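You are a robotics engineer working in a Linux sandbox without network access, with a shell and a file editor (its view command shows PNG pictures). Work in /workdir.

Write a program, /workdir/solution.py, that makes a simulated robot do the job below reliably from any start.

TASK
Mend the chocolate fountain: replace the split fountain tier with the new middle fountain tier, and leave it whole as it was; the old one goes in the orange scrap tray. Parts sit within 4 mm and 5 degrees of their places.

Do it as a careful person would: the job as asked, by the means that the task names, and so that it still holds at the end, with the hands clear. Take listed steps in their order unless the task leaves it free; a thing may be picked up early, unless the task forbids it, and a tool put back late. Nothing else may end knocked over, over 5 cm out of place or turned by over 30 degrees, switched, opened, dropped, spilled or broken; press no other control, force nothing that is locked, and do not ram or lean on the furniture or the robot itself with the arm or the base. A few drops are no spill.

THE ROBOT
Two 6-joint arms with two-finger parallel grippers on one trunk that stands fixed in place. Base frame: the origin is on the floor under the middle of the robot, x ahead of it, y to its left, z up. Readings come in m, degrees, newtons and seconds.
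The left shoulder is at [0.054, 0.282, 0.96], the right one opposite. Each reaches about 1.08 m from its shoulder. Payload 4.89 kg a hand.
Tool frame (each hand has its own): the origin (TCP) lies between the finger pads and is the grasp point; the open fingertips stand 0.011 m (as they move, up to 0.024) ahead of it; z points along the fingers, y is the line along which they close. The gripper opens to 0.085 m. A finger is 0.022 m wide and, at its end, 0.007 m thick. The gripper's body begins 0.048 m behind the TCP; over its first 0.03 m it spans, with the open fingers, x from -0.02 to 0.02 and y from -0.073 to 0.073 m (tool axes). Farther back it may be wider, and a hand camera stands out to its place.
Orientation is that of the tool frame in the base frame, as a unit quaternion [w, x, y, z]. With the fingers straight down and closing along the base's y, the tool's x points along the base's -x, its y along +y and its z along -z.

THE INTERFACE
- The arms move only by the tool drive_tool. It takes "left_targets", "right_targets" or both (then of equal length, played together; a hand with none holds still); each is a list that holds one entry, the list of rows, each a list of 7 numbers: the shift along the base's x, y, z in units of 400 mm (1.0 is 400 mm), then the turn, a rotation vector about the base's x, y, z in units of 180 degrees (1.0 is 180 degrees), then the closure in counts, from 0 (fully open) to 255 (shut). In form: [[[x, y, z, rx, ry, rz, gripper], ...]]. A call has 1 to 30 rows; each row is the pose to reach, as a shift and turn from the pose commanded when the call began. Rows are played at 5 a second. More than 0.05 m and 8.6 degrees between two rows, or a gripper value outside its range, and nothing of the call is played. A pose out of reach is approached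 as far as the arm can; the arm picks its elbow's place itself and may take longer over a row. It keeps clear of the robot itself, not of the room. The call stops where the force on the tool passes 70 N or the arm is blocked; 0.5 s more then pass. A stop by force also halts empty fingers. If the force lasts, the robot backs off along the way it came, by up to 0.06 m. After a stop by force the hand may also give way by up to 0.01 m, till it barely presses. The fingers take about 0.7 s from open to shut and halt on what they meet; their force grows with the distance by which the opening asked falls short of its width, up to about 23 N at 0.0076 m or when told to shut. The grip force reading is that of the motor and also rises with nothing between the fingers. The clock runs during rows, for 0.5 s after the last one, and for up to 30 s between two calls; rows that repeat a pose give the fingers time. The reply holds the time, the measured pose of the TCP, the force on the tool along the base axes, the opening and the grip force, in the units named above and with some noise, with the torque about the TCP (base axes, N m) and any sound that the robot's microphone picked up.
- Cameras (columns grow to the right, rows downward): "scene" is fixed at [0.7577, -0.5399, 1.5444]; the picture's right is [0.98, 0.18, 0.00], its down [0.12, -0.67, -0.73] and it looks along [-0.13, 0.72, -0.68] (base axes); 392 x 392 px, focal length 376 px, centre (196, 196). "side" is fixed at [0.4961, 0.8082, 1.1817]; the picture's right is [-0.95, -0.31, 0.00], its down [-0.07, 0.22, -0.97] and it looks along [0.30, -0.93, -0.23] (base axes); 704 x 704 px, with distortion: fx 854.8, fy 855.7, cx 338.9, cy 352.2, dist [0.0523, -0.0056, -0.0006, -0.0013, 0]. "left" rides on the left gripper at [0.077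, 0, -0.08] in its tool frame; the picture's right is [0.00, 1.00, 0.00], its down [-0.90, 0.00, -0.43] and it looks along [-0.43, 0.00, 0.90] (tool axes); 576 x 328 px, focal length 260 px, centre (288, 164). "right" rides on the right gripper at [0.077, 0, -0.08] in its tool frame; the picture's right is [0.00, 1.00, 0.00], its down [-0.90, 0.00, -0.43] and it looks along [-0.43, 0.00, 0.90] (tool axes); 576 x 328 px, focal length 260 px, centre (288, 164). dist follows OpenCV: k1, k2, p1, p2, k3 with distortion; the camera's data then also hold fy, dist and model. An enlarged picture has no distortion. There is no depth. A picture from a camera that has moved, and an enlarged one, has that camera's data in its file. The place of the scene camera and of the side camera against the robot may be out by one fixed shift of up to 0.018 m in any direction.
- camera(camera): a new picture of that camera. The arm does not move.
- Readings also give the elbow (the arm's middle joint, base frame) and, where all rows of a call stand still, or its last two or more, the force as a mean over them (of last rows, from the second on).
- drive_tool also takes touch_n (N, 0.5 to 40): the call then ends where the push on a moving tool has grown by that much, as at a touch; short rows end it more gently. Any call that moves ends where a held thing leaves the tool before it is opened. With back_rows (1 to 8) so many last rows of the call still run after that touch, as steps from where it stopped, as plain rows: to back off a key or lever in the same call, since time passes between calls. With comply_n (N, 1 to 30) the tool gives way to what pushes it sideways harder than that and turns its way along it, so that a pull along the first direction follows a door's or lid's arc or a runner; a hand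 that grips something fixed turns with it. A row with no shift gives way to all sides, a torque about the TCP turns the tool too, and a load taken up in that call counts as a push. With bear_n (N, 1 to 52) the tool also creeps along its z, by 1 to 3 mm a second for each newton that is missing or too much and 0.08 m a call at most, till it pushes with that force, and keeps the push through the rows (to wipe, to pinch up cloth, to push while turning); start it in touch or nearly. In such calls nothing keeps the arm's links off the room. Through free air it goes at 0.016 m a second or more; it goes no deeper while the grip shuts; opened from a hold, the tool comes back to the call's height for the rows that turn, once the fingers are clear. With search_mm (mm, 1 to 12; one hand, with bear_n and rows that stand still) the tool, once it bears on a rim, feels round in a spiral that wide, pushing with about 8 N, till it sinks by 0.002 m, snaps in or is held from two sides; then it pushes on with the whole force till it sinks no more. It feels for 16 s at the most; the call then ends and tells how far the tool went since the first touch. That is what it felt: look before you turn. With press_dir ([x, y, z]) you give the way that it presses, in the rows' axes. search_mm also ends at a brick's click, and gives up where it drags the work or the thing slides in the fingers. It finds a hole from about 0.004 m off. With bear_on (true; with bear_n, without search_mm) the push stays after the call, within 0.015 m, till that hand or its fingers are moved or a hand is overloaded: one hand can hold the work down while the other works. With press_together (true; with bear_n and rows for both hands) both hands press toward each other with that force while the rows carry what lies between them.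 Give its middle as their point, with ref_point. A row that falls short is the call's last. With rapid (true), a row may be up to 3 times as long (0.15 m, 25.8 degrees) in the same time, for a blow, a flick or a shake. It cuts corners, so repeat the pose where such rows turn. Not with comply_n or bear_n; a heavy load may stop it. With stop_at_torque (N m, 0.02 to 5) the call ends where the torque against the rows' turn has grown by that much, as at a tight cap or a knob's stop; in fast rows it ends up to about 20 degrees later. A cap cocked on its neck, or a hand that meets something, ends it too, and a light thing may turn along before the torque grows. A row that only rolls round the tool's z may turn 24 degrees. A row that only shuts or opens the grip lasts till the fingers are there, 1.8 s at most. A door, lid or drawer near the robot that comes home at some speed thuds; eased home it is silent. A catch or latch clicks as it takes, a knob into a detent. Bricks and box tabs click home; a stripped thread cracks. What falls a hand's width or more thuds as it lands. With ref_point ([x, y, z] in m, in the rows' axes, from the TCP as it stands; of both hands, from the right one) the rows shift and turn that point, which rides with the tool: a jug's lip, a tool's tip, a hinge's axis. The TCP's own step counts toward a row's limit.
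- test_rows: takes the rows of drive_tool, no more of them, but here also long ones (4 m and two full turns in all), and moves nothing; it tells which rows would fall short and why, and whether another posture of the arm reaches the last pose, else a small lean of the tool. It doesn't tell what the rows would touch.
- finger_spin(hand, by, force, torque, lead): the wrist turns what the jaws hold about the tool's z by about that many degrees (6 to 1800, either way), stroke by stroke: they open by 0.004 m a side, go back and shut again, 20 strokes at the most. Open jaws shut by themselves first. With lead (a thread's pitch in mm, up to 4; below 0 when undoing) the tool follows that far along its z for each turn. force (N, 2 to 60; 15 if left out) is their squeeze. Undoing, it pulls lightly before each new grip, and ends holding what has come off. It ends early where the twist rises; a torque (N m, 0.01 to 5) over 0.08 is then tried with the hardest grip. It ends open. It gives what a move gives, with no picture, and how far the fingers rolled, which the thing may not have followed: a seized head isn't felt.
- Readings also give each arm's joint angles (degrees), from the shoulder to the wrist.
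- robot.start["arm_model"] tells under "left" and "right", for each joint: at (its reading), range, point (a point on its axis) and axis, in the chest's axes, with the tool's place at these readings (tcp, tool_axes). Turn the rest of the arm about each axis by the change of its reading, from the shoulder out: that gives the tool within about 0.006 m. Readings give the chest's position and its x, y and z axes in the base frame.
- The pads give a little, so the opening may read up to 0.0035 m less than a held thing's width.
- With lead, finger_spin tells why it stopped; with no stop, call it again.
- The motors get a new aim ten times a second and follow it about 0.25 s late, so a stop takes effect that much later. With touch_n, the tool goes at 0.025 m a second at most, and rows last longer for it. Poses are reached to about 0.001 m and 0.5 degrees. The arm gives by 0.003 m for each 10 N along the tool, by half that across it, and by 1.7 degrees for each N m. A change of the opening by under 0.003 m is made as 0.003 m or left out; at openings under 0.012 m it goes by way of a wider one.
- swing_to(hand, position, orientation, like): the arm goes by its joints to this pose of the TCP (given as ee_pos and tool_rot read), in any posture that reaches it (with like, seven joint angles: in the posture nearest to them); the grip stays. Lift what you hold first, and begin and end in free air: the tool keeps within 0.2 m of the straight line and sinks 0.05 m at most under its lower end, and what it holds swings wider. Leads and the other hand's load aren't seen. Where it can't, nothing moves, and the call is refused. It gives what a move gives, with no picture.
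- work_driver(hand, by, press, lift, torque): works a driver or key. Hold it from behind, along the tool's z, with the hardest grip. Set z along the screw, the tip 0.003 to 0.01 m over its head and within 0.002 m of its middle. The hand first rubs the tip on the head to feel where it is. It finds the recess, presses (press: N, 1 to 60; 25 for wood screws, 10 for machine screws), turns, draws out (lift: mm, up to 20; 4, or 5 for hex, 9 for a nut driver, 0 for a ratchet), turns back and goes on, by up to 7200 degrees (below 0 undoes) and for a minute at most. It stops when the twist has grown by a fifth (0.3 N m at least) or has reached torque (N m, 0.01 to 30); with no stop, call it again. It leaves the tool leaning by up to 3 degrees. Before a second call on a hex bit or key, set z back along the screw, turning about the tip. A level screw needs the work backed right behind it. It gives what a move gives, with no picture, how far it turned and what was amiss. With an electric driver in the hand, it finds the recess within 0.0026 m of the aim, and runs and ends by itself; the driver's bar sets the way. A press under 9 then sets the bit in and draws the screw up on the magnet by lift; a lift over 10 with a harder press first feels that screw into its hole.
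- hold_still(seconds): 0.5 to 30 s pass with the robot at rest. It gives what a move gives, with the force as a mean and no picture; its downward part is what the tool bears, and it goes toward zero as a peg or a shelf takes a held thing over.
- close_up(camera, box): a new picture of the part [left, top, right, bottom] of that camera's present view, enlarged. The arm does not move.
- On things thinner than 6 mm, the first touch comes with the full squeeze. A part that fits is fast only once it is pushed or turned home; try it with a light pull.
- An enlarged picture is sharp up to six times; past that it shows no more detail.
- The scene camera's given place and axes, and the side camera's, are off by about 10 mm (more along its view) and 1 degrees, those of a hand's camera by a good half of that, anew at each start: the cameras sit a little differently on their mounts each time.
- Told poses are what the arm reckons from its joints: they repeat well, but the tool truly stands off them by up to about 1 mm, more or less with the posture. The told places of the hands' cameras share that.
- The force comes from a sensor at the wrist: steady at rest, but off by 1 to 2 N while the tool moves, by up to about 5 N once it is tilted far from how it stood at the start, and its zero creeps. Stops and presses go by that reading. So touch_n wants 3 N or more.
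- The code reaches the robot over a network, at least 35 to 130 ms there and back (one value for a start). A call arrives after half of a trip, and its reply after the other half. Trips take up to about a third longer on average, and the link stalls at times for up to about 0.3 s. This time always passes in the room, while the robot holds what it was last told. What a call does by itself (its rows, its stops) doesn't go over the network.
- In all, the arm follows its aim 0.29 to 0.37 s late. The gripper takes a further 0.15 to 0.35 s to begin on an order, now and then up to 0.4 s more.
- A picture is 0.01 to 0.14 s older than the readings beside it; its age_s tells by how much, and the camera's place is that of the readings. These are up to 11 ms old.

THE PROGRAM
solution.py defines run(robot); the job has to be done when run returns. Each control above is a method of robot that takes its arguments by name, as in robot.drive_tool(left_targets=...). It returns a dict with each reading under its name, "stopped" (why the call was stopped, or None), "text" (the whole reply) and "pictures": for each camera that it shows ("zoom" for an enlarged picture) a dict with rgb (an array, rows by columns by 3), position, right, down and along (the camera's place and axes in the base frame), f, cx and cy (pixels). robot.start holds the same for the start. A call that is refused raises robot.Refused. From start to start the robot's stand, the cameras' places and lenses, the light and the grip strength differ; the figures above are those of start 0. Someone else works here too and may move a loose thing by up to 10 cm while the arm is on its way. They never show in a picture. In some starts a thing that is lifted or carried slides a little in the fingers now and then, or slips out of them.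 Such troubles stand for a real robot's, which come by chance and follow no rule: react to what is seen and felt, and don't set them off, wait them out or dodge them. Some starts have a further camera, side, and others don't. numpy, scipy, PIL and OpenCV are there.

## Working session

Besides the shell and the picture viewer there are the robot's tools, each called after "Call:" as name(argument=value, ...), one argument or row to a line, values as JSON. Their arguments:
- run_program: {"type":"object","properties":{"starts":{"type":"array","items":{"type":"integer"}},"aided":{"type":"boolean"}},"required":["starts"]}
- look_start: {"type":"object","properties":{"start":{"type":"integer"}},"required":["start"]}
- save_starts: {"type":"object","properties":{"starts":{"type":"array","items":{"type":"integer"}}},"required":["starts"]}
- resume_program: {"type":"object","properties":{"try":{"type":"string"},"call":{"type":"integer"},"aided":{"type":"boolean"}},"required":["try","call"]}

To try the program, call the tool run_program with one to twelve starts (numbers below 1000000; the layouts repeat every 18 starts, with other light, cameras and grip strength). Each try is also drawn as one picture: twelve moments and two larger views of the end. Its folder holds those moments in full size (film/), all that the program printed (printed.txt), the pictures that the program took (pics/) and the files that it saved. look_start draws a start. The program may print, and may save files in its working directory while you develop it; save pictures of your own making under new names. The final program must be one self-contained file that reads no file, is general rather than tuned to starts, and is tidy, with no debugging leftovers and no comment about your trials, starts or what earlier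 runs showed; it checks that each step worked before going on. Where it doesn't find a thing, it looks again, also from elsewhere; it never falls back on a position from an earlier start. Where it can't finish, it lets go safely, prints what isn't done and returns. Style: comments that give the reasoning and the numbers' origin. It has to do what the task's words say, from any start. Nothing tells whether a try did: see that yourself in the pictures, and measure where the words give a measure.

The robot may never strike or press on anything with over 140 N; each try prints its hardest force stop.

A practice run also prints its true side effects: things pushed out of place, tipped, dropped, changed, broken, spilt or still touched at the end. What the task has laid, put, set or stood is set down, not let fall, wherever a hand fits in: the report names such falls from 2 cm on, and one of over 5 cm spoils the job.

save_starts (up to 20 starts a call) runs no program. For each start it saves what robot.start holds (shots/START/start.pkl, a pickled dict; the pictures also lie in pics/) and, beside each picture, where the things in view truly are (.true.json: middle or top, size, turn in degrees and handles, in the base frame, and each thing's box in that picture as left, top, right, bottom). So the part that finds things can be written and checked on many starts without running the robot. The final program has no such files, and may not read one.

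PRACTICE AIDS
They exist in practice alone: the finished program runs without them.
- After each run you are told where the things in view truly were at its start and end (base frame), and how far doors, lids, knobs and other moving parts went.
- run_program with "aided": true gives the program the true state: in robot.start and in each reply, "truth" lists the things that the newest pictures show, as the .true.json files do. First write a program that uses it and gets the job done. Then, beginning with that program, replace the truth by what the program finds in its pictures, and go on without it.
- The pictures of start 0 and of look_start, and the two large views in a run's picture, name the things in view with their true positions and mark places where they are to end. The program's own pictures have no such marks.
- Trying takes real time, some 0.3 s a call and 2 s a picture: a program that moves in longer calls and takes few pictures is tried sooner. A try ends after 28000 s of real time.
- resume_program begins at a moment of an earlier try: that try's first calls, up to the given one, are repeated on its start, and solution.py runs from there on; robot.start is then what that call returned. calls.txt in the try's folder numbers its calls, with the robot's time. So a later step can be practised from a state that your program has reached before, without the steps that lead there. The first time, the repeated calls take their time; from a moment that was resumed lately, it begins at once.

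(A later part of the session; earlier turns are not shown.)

View /workdir/v/a.png

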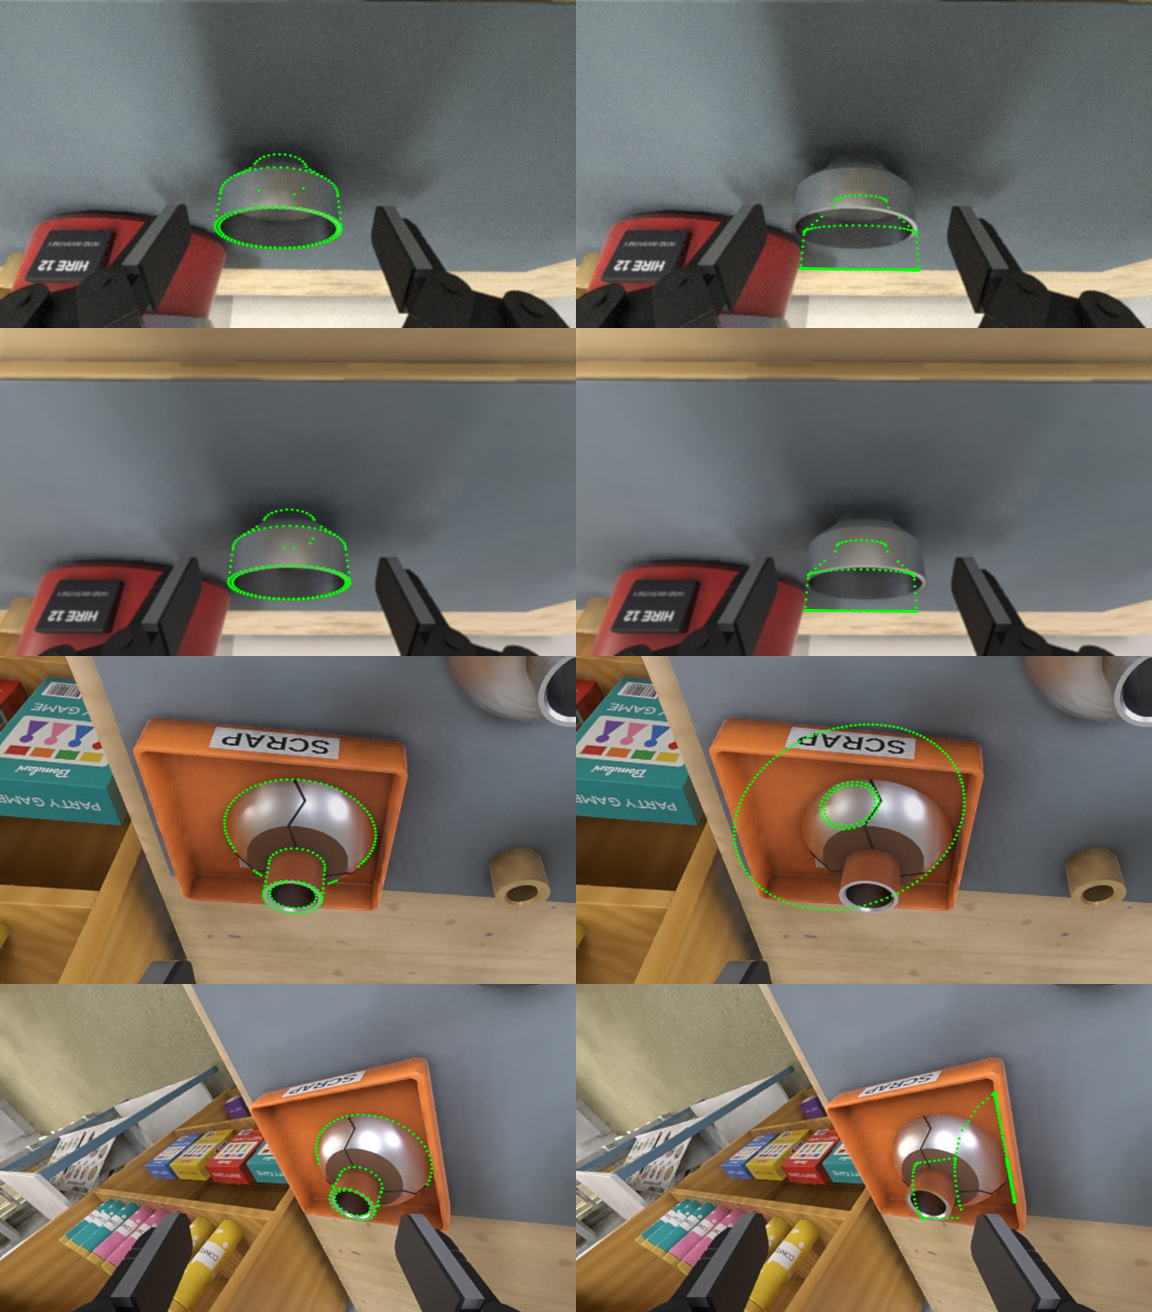

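```bash
cd /workdir && ls && cat build.sh && wc -l src/* && cat src/a_shapes.py
```

```text
__pycache__
build.sh
collect.py
cover.pkl
dev.py
drops.py
ed.py
explib.py
mont.py
mounts.pkl
naive_aided.py
odd.py
pics
runs
shots
show.py
solution.py
src
src_v1
start0
story.py
t1.py
t10.py
t11.py
t12.py
t13.py
t14.py
t15.py
t16.py
t17.py
t2.py
t3.py
t4.py
t5.py
t6.py
t7.py
t8.py
t9.py
v
#!/bin/bash
# ./build.sh [extra dev files]; without arguments builds the final program
cd /workdir && cat src/[a-e]_*.py "$@" > solution.py && python3 -m py_compile solution.py && wc -l solution.py
  224 src/a_shapes.py
  308 src/b_vision.py
  162 src/c_arm.py
  549 src/d_job.py
   27 src/y_drop.py
   52 src/z_devtail.py
 1322 total
"""Mend the chocolate fountain with one arm and its hand camera.

The crown and the small tier are set aside, the split tier goes in the scrap tray, and the new tier, the small
tier and the crown go back down over the auger, which stays in.  All parts are round, so each is found by fitting
its outline to the edges in a picture.  Every next step is chosen from where the parts were last seen, so a part
that slips or is moved is looked for and taken again.  Lengths are in metres unless a comment says otherwise.
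"""
import collections
import contextlib
import copy
import itertools

import cv2
import numpy as np
from scipy.ndimage import maximum_filter1d
from scipy.optimize import least_squares
from scipy.spatial.transform import Rotation, Slerp

UP = np.array([0.0, 0.0, 1.0])


class Setback(Exception):
    """A step did not work, but may when it is tried afresh."""


class Slip(Setback):
    """The part has left the fingers."""


class DeadEnd(Exception):
    """The job cannot be taken any further."""


# ---------------------------------------------------------------- geometry

def unit(v):
    return v / np.linalg.norm(v, axis=-1, keepdims=True)


def length(v):
    return np.linalg.norm(v, axis=-1)


def flat(v):
    return np.asarray(v) * [1.0, 1.0, 0.0]


def angle(a, b):
    return np.degrees(np.arccos(np.clip(unit(a) @ unit(b), -1.0, 1.0)))


def turn(rotvec):
    return Rotation.from_rotvec(rotvec).as_matrix()


def about(axis, degrees):
    """Rotation about x, y or z (0, 1, 2); an array of angles gives an array of rotations."""
    return turn(np.multiply.outer(np.radians(degrees), np.eye(3)[axis]))


def attitude(tilt, heading=0.0, roll=0.0):
    """Tool axes with the fingers tilted from straight down toward the heading, the camera below at no roll."""
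    return about(2, heading) @ about(1, 180.0 - tilt) @ about(2, roll)


def grid(*axes):
    return np.stack(np.meshgrid(*axes, indexing="ij"), axis=-1).reshape(-1, len(axes))


def span(half, step):
    return np.linspace(-half, half, 2 * int(round(half / step)) + 1)


def circle(radius, height, count):
    a = np.linspace(0, 2 * np.pi, count, endpoint=False)
    return np.c_[radius * np.cos(a), radius * np.sin(a), np.full(count, height)]


class Shape:
    """A round part, given as (radius, height) points in mm: up its outside, down its inside, and its sharp rims."""

    FINE, COARSE, BORDER = 0.00025, 0.001, 0.1  # cells of the two tables; the border exceeds any sphere of the hand

    def __init__(self, outside, inside, rims=()):
        self.outside, self.rims = np.array(outside) / 1000.0, np.array(rims) / 1000.0
        self.radius, self.height = self.outside.max(axis=0)
        self.skin = np.vstack([circle(r, z, 12) for r, z in self.outside])
        section = np.array(outside + inside) / 1000.0
        # Worn thinner by one cell, so that a point on the surface does not hide itself.
        self.solid = cv2.erode(self.fill(section, self.FINE, 2 * self.FINE), np.ones((3, 3), np.uint8)) > 0
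        air = 1 - self.fill(section, self.COARSE, self.BORDER)
        self.distances = cv2.distanceTransform(air, cv2.DIST_L2, 5) * self.COARSE

    @staticmethod
    def fill(section, cell, border):
        corners = (section + [0, border]) / cell
        table = np.zeros(np.ceil(corners.max(axis=0)[::-1] + border / cell + 1).astype(int), np.uint8)
        return cv2.fillPoly(table, [np.round(corners).astype(np.int32)], 1)


def tier(rim):
    dome = [(19 + share * (rim - 19), z) for share, z in ((1, 0), (0.8, 11), (0.45, 22), (0, 28))]
    return Shape(dome + [(19, 54)], [(16.7, 54), (15, 52.4), (15, 20), (12, 8), (12, 0)],
                 [(rim, 0), (19, 28), (19, 54), (15, 52.4), (12, 0), (14, 0)])


# The sizes of this make of fountain, measured in close pictures.  A tier is a dome with a neck on top; the spigot
# under each part sinks 8 mm into the neck below, so the parts follow each other at 46 mm.
SMALL, MIDDLE, LARGE = tier(40), tier(54), tier(68)
CROWN = Shape([(13.2, 0), (14, 1.5), (14, 8), (18.6, 8), (27, 16), (27, 32)],
              [(25.3, 32), (25.3, 17), (12, 9), (12, 0)], [(13.2, 0), (27, 16), (27, 32), (25.3, 32), (12, 9)])
BASE = Shape([(70, 0), (66, 50), (66, 51), (96, 89), (96, 90)], [(90, 90), (64, 60), (0, 60), (0, 0)],
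             [(96, 90), (90, 90)])
AUGER = Shape([(10.5, 0), (10.5, 170), (7, 171), (7, 192)], [(0, 192), (0, 0)])
SEAT = {BASE: 0.0, AUGER: 0.066, LARGE: 0.092, MIDDLE: 0.138, SMALL: 0.184, CROWN: 0.230}  # foot above the mat
AUGER_TOP = SEAT[AUGER] + AUGER.height


class Body:
    """A shape at a place: the middle of its underside, and its axes with z along the part."""

    def __init__(self, shape, foot, rot=np.eye(3)):
        self.shape, self.foot, self.rot = shape, np.array(foot, float), rot
        self.axis = rot[:, 2]
        self.middle, self.extent = self.at(shape.height / 2), np.hypot(shape.radius, shape.height / 2)

    @property
    def skin(self):
        return self.foot + self.shape.skin @ self.rot.T

    @property
    def lowest(self):
        return self.skin[:, 2].min()

    def at(self, height):
        return self.foot + height * self.axis

    def moved(self, shift, lean=(0.0, 0.0)):
        rot = self.rot @ turn([*lean, 0.0])
        return Body(self.shape, self.middle + shift - self.shape.height / 2 * rot[:, 2], rot)

    def carried(self, place, axes):
        """This body, given in a frame with that origin and those axes, as seen from outside that frame."""
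        return Body(self.shape, place + axes @ self.foot, axes @ self.rot)

    def seen_from(self, place, axes):
        return self.carried(-axes.T @ place, axes.T)

    def look_up(self, table, cell, border, points):
        local = (points - self.foot) @ self.rot / cell
        row = np.clip(local[..., 2] + border / cell + 0.5, 0, table.shape[0] - 1)
        col = np.minimum(np.hypot(local[..., 0], local[..., 1]) + 0.5, table.shape[1] - 1)
        return table[row.astype(int), col.astype(int)]

    def contains(self, points):
        return self.look_up(self.shape.solid, Shape.FINE, 2 * Shape.FINE, points)

    def distance(self, points):
        return self.look_up(self.shape.distances, Shape.COARSE, Shape.BORDER, points)

    def edges(self, eye, spacing):
        """Points and tangents, in the body's axes, of its rims and of its outline as seen from the eye."""
        points = [circle(r, z, max(16, int(2 * np.pi * r / spacing))) for r, z in self.shape.rims]
        tangents = [unit(np.cross(UP, rim)) for rim in points]
        ex, ey, ez = (eye - self.foot) @ self.rot
        for (r0, z0), (r1, z1) in zip(self.shape.outside, self.shape.outside[1:]):
            if z1 - z0 < 0.002:
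                continue
            # A cone's outline lies where its normal is square to the line of sight.
            cosine = (r0 + (r1 - r0) * (ez - z0) / (z1 - z0)) / max(np.hypot(ex, ey), 1e-6)
            if abs(cosine) > 0.95:
                continue
            count = max(1, int(np.hypot(r1 - r0, z1 - z0) / spacing))
            along = (np.arange(count)[:, None] + 0.5) / count
            for a in np.arctan2(ey, ex) + np.array([1, -1]) * np.arccos(cosine):
                start = np.array([r0 * np.cos(a), r0 * np.sin(a), z0])
                end = np.array([r1 * np.cos(a), r1 * np.sin(a), z1])
                points.append(start + along * (end - start))
                tangents.append(np.tile(unit(end - start), (count, 1)))
        return np.vstack(points), np.vstack(tangents)


class Tray:
    """The square scrap tray: the middle of its underside and its turn in degrees."""

    HALF, WALL, FLOOR, HEIGHT = 0.075, 0.003, 0.004, 0.028  # measured in close pictures

    def __init__(self, foot, yaw):
        self.foot, self.yaw, self.rot = foot, yaw, about(2, yaw)
        self.middle, self.extent = foot, 1.5 * self.HALF

    def inset(self, points):
        """How far the points lie inside the outer wall, seen from above."""
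        return self.HALF - np.abs(((points - self.foot) @ self.rot)[..., :2]).max(axis=-1)

    def distance(self, points):
        above = np.maximum(points[..., 2] - self.foot[2] - self.HEIGHT, 0.0)
        return np.hypot(self.inset(points) - self.WALL / 2, above) - self.WALL / 2

    def contains(self, points):
        return self.distance(points) < 0.0

    def holds(self, body):
        """Whether the body lies within the walls and down on the floor."""
        return self.inset(body.skin).min() > 0.0 and body.lowest < self.foot[2] + self.FLOOR + 0.006


def fountain(foot, rot=np.eye(3)):
    """The whole fountain as it is seen from outside."""
    return [Body(shape, foot + SEAT[shape] * rot[:, 2], rot) for shape in (BASE, LARGE, MIDDLE, SMALL, CROWN)]


def lying(shape, place, tilt, heading):
    """The shape with its middle over the place and its lowest point on it, its top tipped toward the heading."""
    rot = about(2, heading) @ about(1, tilt)
    foot = place - flat(rot[:, 2]) * shape.height / 2 - UP * (shape.skin @ rot[2]).min()
    return Body(shape, foot, rot)


def every_way(step):
    """Tilts and headings that cover all attitudes of a round part, about a step (degrees) apart."""
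    return [(tilt, heading) for tilt in np.linspace(0, 180, round(180 / step) + 1)
            for heading in np.linspace(0, 360, int(360 / step * np.sin(np.radians(tilt))) + 1, endpoint=False)]
```

```bash
cd /workdir && cat src/b_vision.py
```

```text
# ---------------------------------------------------------------- seeing

# A body in its true place matches by 0.55 to 0.95, since some edges are always too faint; a wrong one by under 0.45.
SEEN, CLEAR = 0.5, 0.7


class View:
    """A picture of the hand camera, with the pose and the opening of that hand."""

    def __init__(self, picture, tcp, tool, opening):
        self.rgb = np.ascontiguousarray(picture["rgb"])
        self.f, self.centre = picture["f"], np.array([picture["cx"], picture["cy"]]) - 0.5
        self.eye = np.array(picture["position"])
        self.axes = Rotation.from_matrix(np.c_[picture["right"], picture["down"], picture["along"]]).as_matrix()
        self.tcp, self.tool, self.opening = tcp, tool, opening
        self.size = np.array(self.rgb.shape[1::-1])
        # In logarithms, contrast does not depend on the light; the 25 counts keep the grain in dark places down.
        self.image = cv2.GaussianBlur(np.log(self.rgb.astype(np.float32) + 25.0), (0, 0), 0.7)
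        self.fields, self.heeded = {}, 1

    def remounted(self, mount):
        """This view with the camera corrected by a shift and a rotation vector, both in the camera's axes."""
        view = copy.copy(self)
        view.eye, view.axes = self.eye + self.axes @ mount[:3], self.axes @ turn(mount[3:])
        return view

    def since(self, earlier, bodies):
        """This view for a search of what is new: not in an earlier one from nearly the same pose, nor of the bodies."""
        pixels = np.dstack(np.meshgrid(*map(np.arange, self.size)))
        rays = np.dstack([(pixels - self.centre) / self.f, np.ones(pixels.shape[:2])]) @ self.axes.T
        before = cv2.remap(earlier.image, earlier.project(self.eye + rays).astype(np.float32), None, cv2.INTER_LINEAR,
                           borderMode=cv2.BORDER_REPLICATE)
        now = self.image - np.median(self.image - before, axis=(0, 1))  # the exposure varies by some 10 %
        excess = np.maximum(now - cv2.dilate(before, None), cv2.erode(before, None) - now).max(axis=2)
        changed = cv2.blur((excess > 0.1).astype(np.float32), (7, 7)) > 0.25  # the grain stays under 0.06
        view = copy.copy(self)
        view.fields, view.heeded = {}, changed.astype(np.uint8)
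        for body in bodies:
            cv2.fillConvexPoly(view.heeded, cv2.convexHull(self.project(body.skin).astype(np.int32)), 0)
        return view

    def project(self, points):
        local = (points - self.eye) @ self.axes
        return self.centre + self.f * local[..., :2] / np.maximum(local[..., 2:], 1e-3)

    def covers(self, points):
        pixels = self.project(points)
        return np.all((pixels > 3) & (pixels < self.size - 4), axis=-1)

    def sample(self, image, points, offset=0.0):
        col, row = np.moveaxis(np.clip(self.project(points) + offset + 0.5, 0, self.size - 1).astype(int), -1, 0)
        return image[row, col]

    def pixel_size(self, point):
        return max((point - self.eye) @ self.axes[:, 2], 0.03) / self.f

    def normals(self, points, tangents):
        along = unit(self.project(points + 1e-4 * tangents) - self.project(points) + 1e-12)
        return along[..., ::-1] * [-1, 1]

    def hidden(self, points, bodies):
        """Which points have one of the bodies between them and the camera."""
        steps = np.r_[np.arange(0.001, 0.02, 0.001), np.arange(0.02, 0.06, 0.002), np.arange(0.06, 0.3, 0.005)]
        rays = unit(self.eye - points)
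        hidden = np.zeros(len(points), bool)
        for body in bodies:
            near = length(np.cross(body.middle - points, rays)) < body.extent
            hidden[near] |= np.any(body.contains(points[near, None] + steps[:, None] * rays[near, None]), axis=1)
        return hidden

    def shows(self, points, bodies=()):
        """Which points are in the picture and behind neither a finger nor one of the bodies."""
        distance = length(points - self.eye)[:, None]
        steps = np.minimum(np.arange(0.05, 0.14, 0.004), distance - 0.002)  # the fingers' range from the camera
        passed = self.eye + (steps / distance)[..., None] * (points - self.eye)[:, None]
        x, y, z = np.moveaxis((passed - self.tcp) @ self.tool, -1, 0)
        beyond = np.abs(y) - self.opening / 2
        pad = (np.abs(x) < 0.013) & (beyond > -0.001) & (beyond < 0.016) & (z < 0.025)
        link = (np.abs(x) < 0.021) & (beyond > -0.008) & (z < -0.022)
        return self.covers(points) & ~np.any(pad | link, axis=1) & ~self.hidden(points, bodies)

    def visible_edges(self, body, others, pixels_apart=5.0):
        """The points on a body's edges that show: in its axes, as pixels, and their normals in the picture."""
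        points, tangents = body.edges(self.eye, pixels_apart * self.pixel_size(body.foot))
        world = body.foot + points @ body.rot.T
        seen = self.shows(world, [body, *others])
        return points[seen], self.project(world[seen]), self.normals(world, tangents @ body.rot.T)[seen]

    def nearest_edges(self, pixels, normals, reach):
        """The offset along each normal to the likeliest edge within reach (pixels), and a weight for it (0 to 1)."""
        offsets = np.arange(-reach - 1.5, reach + 1.51, 0.5)
        across = pixels[:, None] + offsets[:, None] * normals[:, None]
        sideways = normals[:, None, ::-1] * [1, -1]
        profile = sum(cv2.remap(self.image, (across + k * sideways).astype(np.float32), None, cv2.INTER_CUBIC,
                                borderMode=cv2.BORDER_REPLICATE) for k in (-1.5, 0.0, 1.5)) / 3
        slope = np.sqrt(np.mean((profile[:, 2:] - profile[:, :-2]) ** 2, axis=2))
        before, here, after = slope[:, :-2], slope[:, 1:-1], slope[:, 2:]
        place = offsets[2:-2] + 0.25 * (before - after) / np.minimum(before - 2 * here + after, -1e-9)
        weight = ((here >= before) & (here > after)) * here ** 2 / (here ** 2 + 0.03 ** 2)  # 3 % a pixel is faint
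        best = np.arange(len(pixels)), np.argmax(weight * np.exp(-(offsets[2:-2] / reach) ** 2), axis=1)
        return np.clip(place[best], -reach - 1, reach + 1), weight[best]

    def agreement(self, pixels, normals, blur):
        """1 where a clear edge lies square to the normal, -1 where it lies along it, 0 on a plain surface."""
        if blur not in self.fields:
            image = cv2.GaussianBlur(self.image, (0, 0), 0.4 * blur)
            gx, gy = (cv2.Sobel(image, cv2.CV_32F, *order, scale=1 / 8) for order in ((1, 0), (0, 1)))
            xx, yy, xy = (cv2.GaussianBlur(product.mean(axis=2) * self.heeded, (0, 0), 0.7 * blur)
                          for product in (gx * gx, gy * gy, gx * gy))
            # The slope's direction, doubled, so that dark on light and light on dark count the same.
            self.fields[blur] = np.pad((xx - yy + 2j * xy) / (xx + yy + 0.012 ** 2), 1).astype(np.complex64)
        col, row = np.moveaxis(np.clip(pixels + 1.5, 0, self.size + 1).astype(int), -1, 0)
        return (self.fields[blur][row, col] * (normals[..., 0] - 1j * normals[..., 1]) ** 2).real


def search(view, bodies, shifts, blur):
    """For each shift of the bodies, how well the picture's edges run along theirs (at best 1)."""
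    scores = np.zeros(len(shifts))
    # The outline changes slowly with the place, so one serves for all the shifts in a tile of 12 cm.
    tiles = np.floor((shifts - shifts.min(axis=0)) / 0.12) @ [1e4, 1e2, 1]
    for tile in np.unique(tiles):
        near = shifts[tiles == tile]
        there = [body.moved(near.mean(axis=0)) for body in bodies]
        points, normals = [], []
        for body in there:
            own, tangents = body.edges(view.eye, max(body.shape.radius / 6, 2 * view.pixel_size(body.foot)))
            world = body.foot + own @ body.rot.T
            seen = ~view.hidden(world, there)
            points.append(world[seen])
            normals.append(view.normals(world, tangents @ body.rot.T)[seen])
        pixels = view.project(np.vstack(points) + (near - near.mean(axis=0))[:, None])
        scores[tiles == tile] = view.agreement(pixels, np.vstack(normals), blur).mean(axis=1)
    return scores


def fit(scene, spread, others=(), reaches=(6, 4, 3, 2, 2, 1.5)):
    """The x for which scene(x), views and bodies, has edge on edge; spread tells how far from zero x may be."""
    x, prior = np.zeros(len(spread)), 1 / np.array(spread) ** 2
    for reach in reaches:
        views, bodies = scene(x)
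        nudged = [scene(x + step) for step in 1e-5 * np.eye(len(x))]
        rows = []
        for (i, view), (k, body) in itertools.product(enumerate(views), enumerate(bodies)):
            points, pixels, normals = view.visible_edges(body, [*bodies[:k], *bodies[k + 1:], *others])
            if len(points):
                moves = [v[i].project(b[k].foot + points @ b[k].rot.T) - pixels for v, b in nudged]
                rows.append(np.vstack([*view.nearest_edges(pixels, normals, reach),
                                       np.sum(moves * normals, axis=2) / 1e-5]))
        if not rows:
            break
        offset, weight, *slopes = np.hstack(rows)
        slopes, change = np.array(slopes), np.zeros(len(x))
        for scale in reach * np.array([1.0, 0.5, 0.3, 0.2]):  # edges that don't agree count less in each round
            trusted = slopes * 5 * weight / reach ** 2 / (1 + ((offset - change @ slopes) / scale) ** 2) ** 2
            change = np.linalg.solve(trusted @ slopes.T + np.diag(prior), trusted @ offset - prior * x)
        x += change
    return x


def match(view, body, others=()):
    """The share of the body's visible edges that the picture bears out within about a pixel."""
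    points, pixels, normals = view.visible_edges(body, others)
    if len(points) < 12:
        return 0.0
    offset, weight = view.nearest_edges(pixels, normals, 1.5)
    borne = weight * np.exp(-(offset / 1.2) ** 2) * (view.agreement(pixels, normals, 1.0) > 0.1)
    # A few edges fit almost anywhere, so a body that is more than half hidden counts for less.
    own = body.foot + body.edges(view.eye, 5 * view.pixel_size(body.foot))[0] @ body.rot.T
    return float(borne.sum() / max(len(points), 0.5 * np.sum(~view.hidden(own, [body]))))


def likeliest(view, guesses, shifts, step, count, apart=0.0):
    """The best placed copies of the guesses among the shifts, which are a step apart.

    They differ in place or in attitude; if apart is given, their places are at least that far from each other.
    """
    blur = np.clip(np.round(step / view.pixel_size(guesses[0].middle + shifts.mean(axis=0))) / 2, 1.2, 4.0)
    scores = np.array([search(view, [guess], shifts, blur) for guess in guesses])
    found = []
    for _ in range(count):
        guess, shift = np.unravel_index(scores.argmax(), scores.shape)
        found.append(guesses[guess].moved(shifts[shift]))
        alike = [apart > 0 or angle(other.axis, found[-1].axis) < 25 for other in guesses]
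        scores[np.ix_(alike, length(shifts - shifts[shift]) < max(apart, 2.5 * step))] = -1.0
    return found


def settle(view, starts, others=(), shift=0.01, lean=0.1):
    """Fit a body from each start; gives the best match and its body."""
    fitted = []
    for start in starts:
        x = fit(lambda x: ([view], [start.moved(x[:3], x[3:])]), [shift] * 3 + [lean] * 2, others)
        body = start.moved(x[:3], x[3:])
        fitted.append((match(view, body, others), body))
    return max(fitted, key=lambda pair: pair[0])


def track(view, body, others=()):
    """The match and the body as the view shows it, within 1 cm and 10 degrees of where it was thought to be."""
    near = grid(*[span(0.01, 0.002)] * 3)
    score, best = settle(view, [body, *likeliest(view, [body], near, 0.002, 1)], others)
    if score < CLEAR:
        leaning = [body.moved(0.0, lean) for lean in np.radians(grid(span(8, 4), span(8, 4)))]
        score, best = settle(view, [best, *likeliest(view, leaning, near, 0.002, 3)], others)
    return score, best


def locate(view, body, others=()):
    """As track, but in any attitude, resting at about the body's level within 4 cm of its place."""
    guesses = [lying(body.shape, flat(body.middle) + body.lowest * UP, *way) for way in every_way(15)]
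    starts = likeliest(view, guesses, grid(span(0.04, 0.003), span(0.04, 0.003), span(0.008, 0.008)), 0.004, 8)
    return track(view, settle(view, [body, *starts], others)[1], others)


def spot_fountain(view):
    """The rough foot of the fountain, anywhere in reach on a table of any usual height; None if it isn't seen."""
    red, green, blue = np.moveaxis(view.rgb.astype(float), 2, 0)
    reddish = (red > 2.0 * green) & (red > 1.8 * blue) & (green < blue + 0.15 * red) & (red > 40)
    feet = grid(np.arange(0.5, 1.1, 0.005), np.arange(-0.7, 0.7, 0.005), np.arange(0.6, 0.95, 0.02))
    fronts = feet + BASE.outside[0, 0] * unit(flat(view.eye - feet))  # where the red base would show under the bowl
    feet = feet[view.covers(fronts) & (view.sample(cv2.dilate(reddish.astype(np.uint8), np.ones((15, 27))), fronts) > 0)]
    if len(feet) == 0:
        return None
    scores = search(view, fountain(np.zeros(3)), feet, 1.5)
    if scores.max() < 0.5:  # the fountain gives about 0.75, other things up to 0.4
        return None
    foot = feet[scores.argmax()]
    return foot + fit(lambda x: ([view], fountain(foot + x)), [0.02] * 3, reaches=(3, 3, 2, 2, 1.5))


def measure_fountain(view, foot):
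    """The fountain's middle tier in the axes of a camera that may be off its told place."""
    # Such a camera sees the fountain shifted, mostly across the picture, and leaning a little.
    feet = foot + grid(span(0.04, 0.002), span(0.04, 0.002), span(0.012, 0.012)) @ view.axes.T
    start = feet[search(view, fountain(np.zeros(3)), feet, 2.5).argmax()] + UP * SEAT[MIDDLE]

    def scene(x):
        rot = turn([*x[3:], 0.0])
        return [view], fountain(start + x[:3] - SEAT[MIDDLE] * rot[:, 2], rot)

    bodies = scene(fit(scene, [0.02] * 5, reaches=(8, 6, 4, 3, 2, 2, 1.5)))[1]
    return bodies[2].seen_from(view.eye, view.axes)


def calibrate(views, foot):
    """The correction of the camera's mount, and the fountain's foot, on which views from all round agree."""
    measured = [measure_fountain(view, foot) for view in views]
    spread = np.array([0.006] * 3 + [0.012] * 3 + [0.05] * 3)  # the hand cameras are off by 6 mm and 0.7 degrees

    def scene(x):
        return [view.remounted(x[:6]) for view in views], fountain(foot + x[6:])

    def misfit(x):
        errors = [x / spread]
        for view, body in zip(scene(x)[0], measured):
            body = body.carried(view.eye, view.axes)  # one view is good to 0.5 mm and 0.1 degrees
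            errors += [(body.foot - foot - x[6:] - UP * SEAT[MIDDLE]) / 0.0005, (body.axis - UP) / 0.002]
        return np.concatenate(errors)

    rough = least_squares(misfit, np.zeros(9), x_scale=0.01).x
    x = rough + fit(lambda x: scene(rough + x), spread, reaches=(3, 2, 2, 1.5))
    return x[:6], foot + x[6:]


def find_tray(view, places, yaws):
    """The tray whose outline best parts orange from other colours, and that contrast."""
    red, green, blue = np.moveaxis(view.image, 2, 0)
    orange = np.minimum(red - green, green - blue)  # about 0.5 on the tray, 0.15 on wood, 0 on red or grey
    along = span(0.9 * Tray.HALF, 0.012)
    wall = np.c_[np.full_like(along, Tray.HALF), along, np.zeros_like(along)]
    scores = np.zeros((len(yaws), len(places)))
    for row, yaw in zip(scores, yaws):
        for rot in about(2, yaw + np.arange(0, 360, 90)):
            # The outline is the foot of a wall that faces the camera, and the rim of any other.
            facing = (view.eye - places) @ rot[:, 0] > Tray.HALF
            outline = (places + np.outer(~facing, UP * Tray.HEIGHT))[:, None] + wall @ rot.T
            outward = 2.5 * view.normals(outline[:, len(wall) // 2, None], rot[:, 1])  # in pixels
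            contrast = view.sample(orange, outline, -outward) - view.sample(orange, outline, outward)
            row += (contrast * view.covers(outline)).mean(axis=1) / 4
    yaw, place = np.unravel_index(scores.argmax(), scores.shape)
    return scores.max(), Tray(places[place], yaws[yaw])


def stain(view, body, others=()):
    """How much browner a middle tier is round its neck than lower down; the split one is stained there."""
    warmth = view.image[..., 0] - view.image[..., 2]
    tints = []
    for radius, height in ((0.027, 0.0255), (0.043, 0.015)):  # just above the dome, in and outside the stain
        ring = body.foot + circle(radius, height, 48) @ body.rot.T
        ring = ring[view.shows(ring, [body, *others])]
        if len(ring) < 6:
            return None
        tints.append(np.percentile(view.sample(warmth, ring), 25))  # the steel mirrors red things here and there
    return tints[0] - tints[1]


def mat_room(view, foot, places):
    """For a grid of places on the mat's level, how far the plain mat reaches round each."""
    colours = view.sample(cv2.GaussianBlur(view.image, (0, 0), 1.0), places)
    beside = view.shows(foot + circle(0.15, 0.0, 60), fountain(foot))
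    mat = np.median(view.sample(view.image, foot + circle(0.15, 0.0, 60)[beside]), axis=0)
    offset = colours - mat
    # Shade changes the brightness by up to a half, but hardly the hue.
    plain = view.covers(places) & (np.ptp(offset, axis=-1) < 0.13) & (np.abs(offset.mean(axis=-1)) < 0.4)
    cell = length(places[0, 1] - places[0, 0])
    return cv2.distanceTransform(np.pad(plain, 1).astype(np.uint8), cv2.DIST_L2, 5)[1:-1, 1:-1] * cell
```

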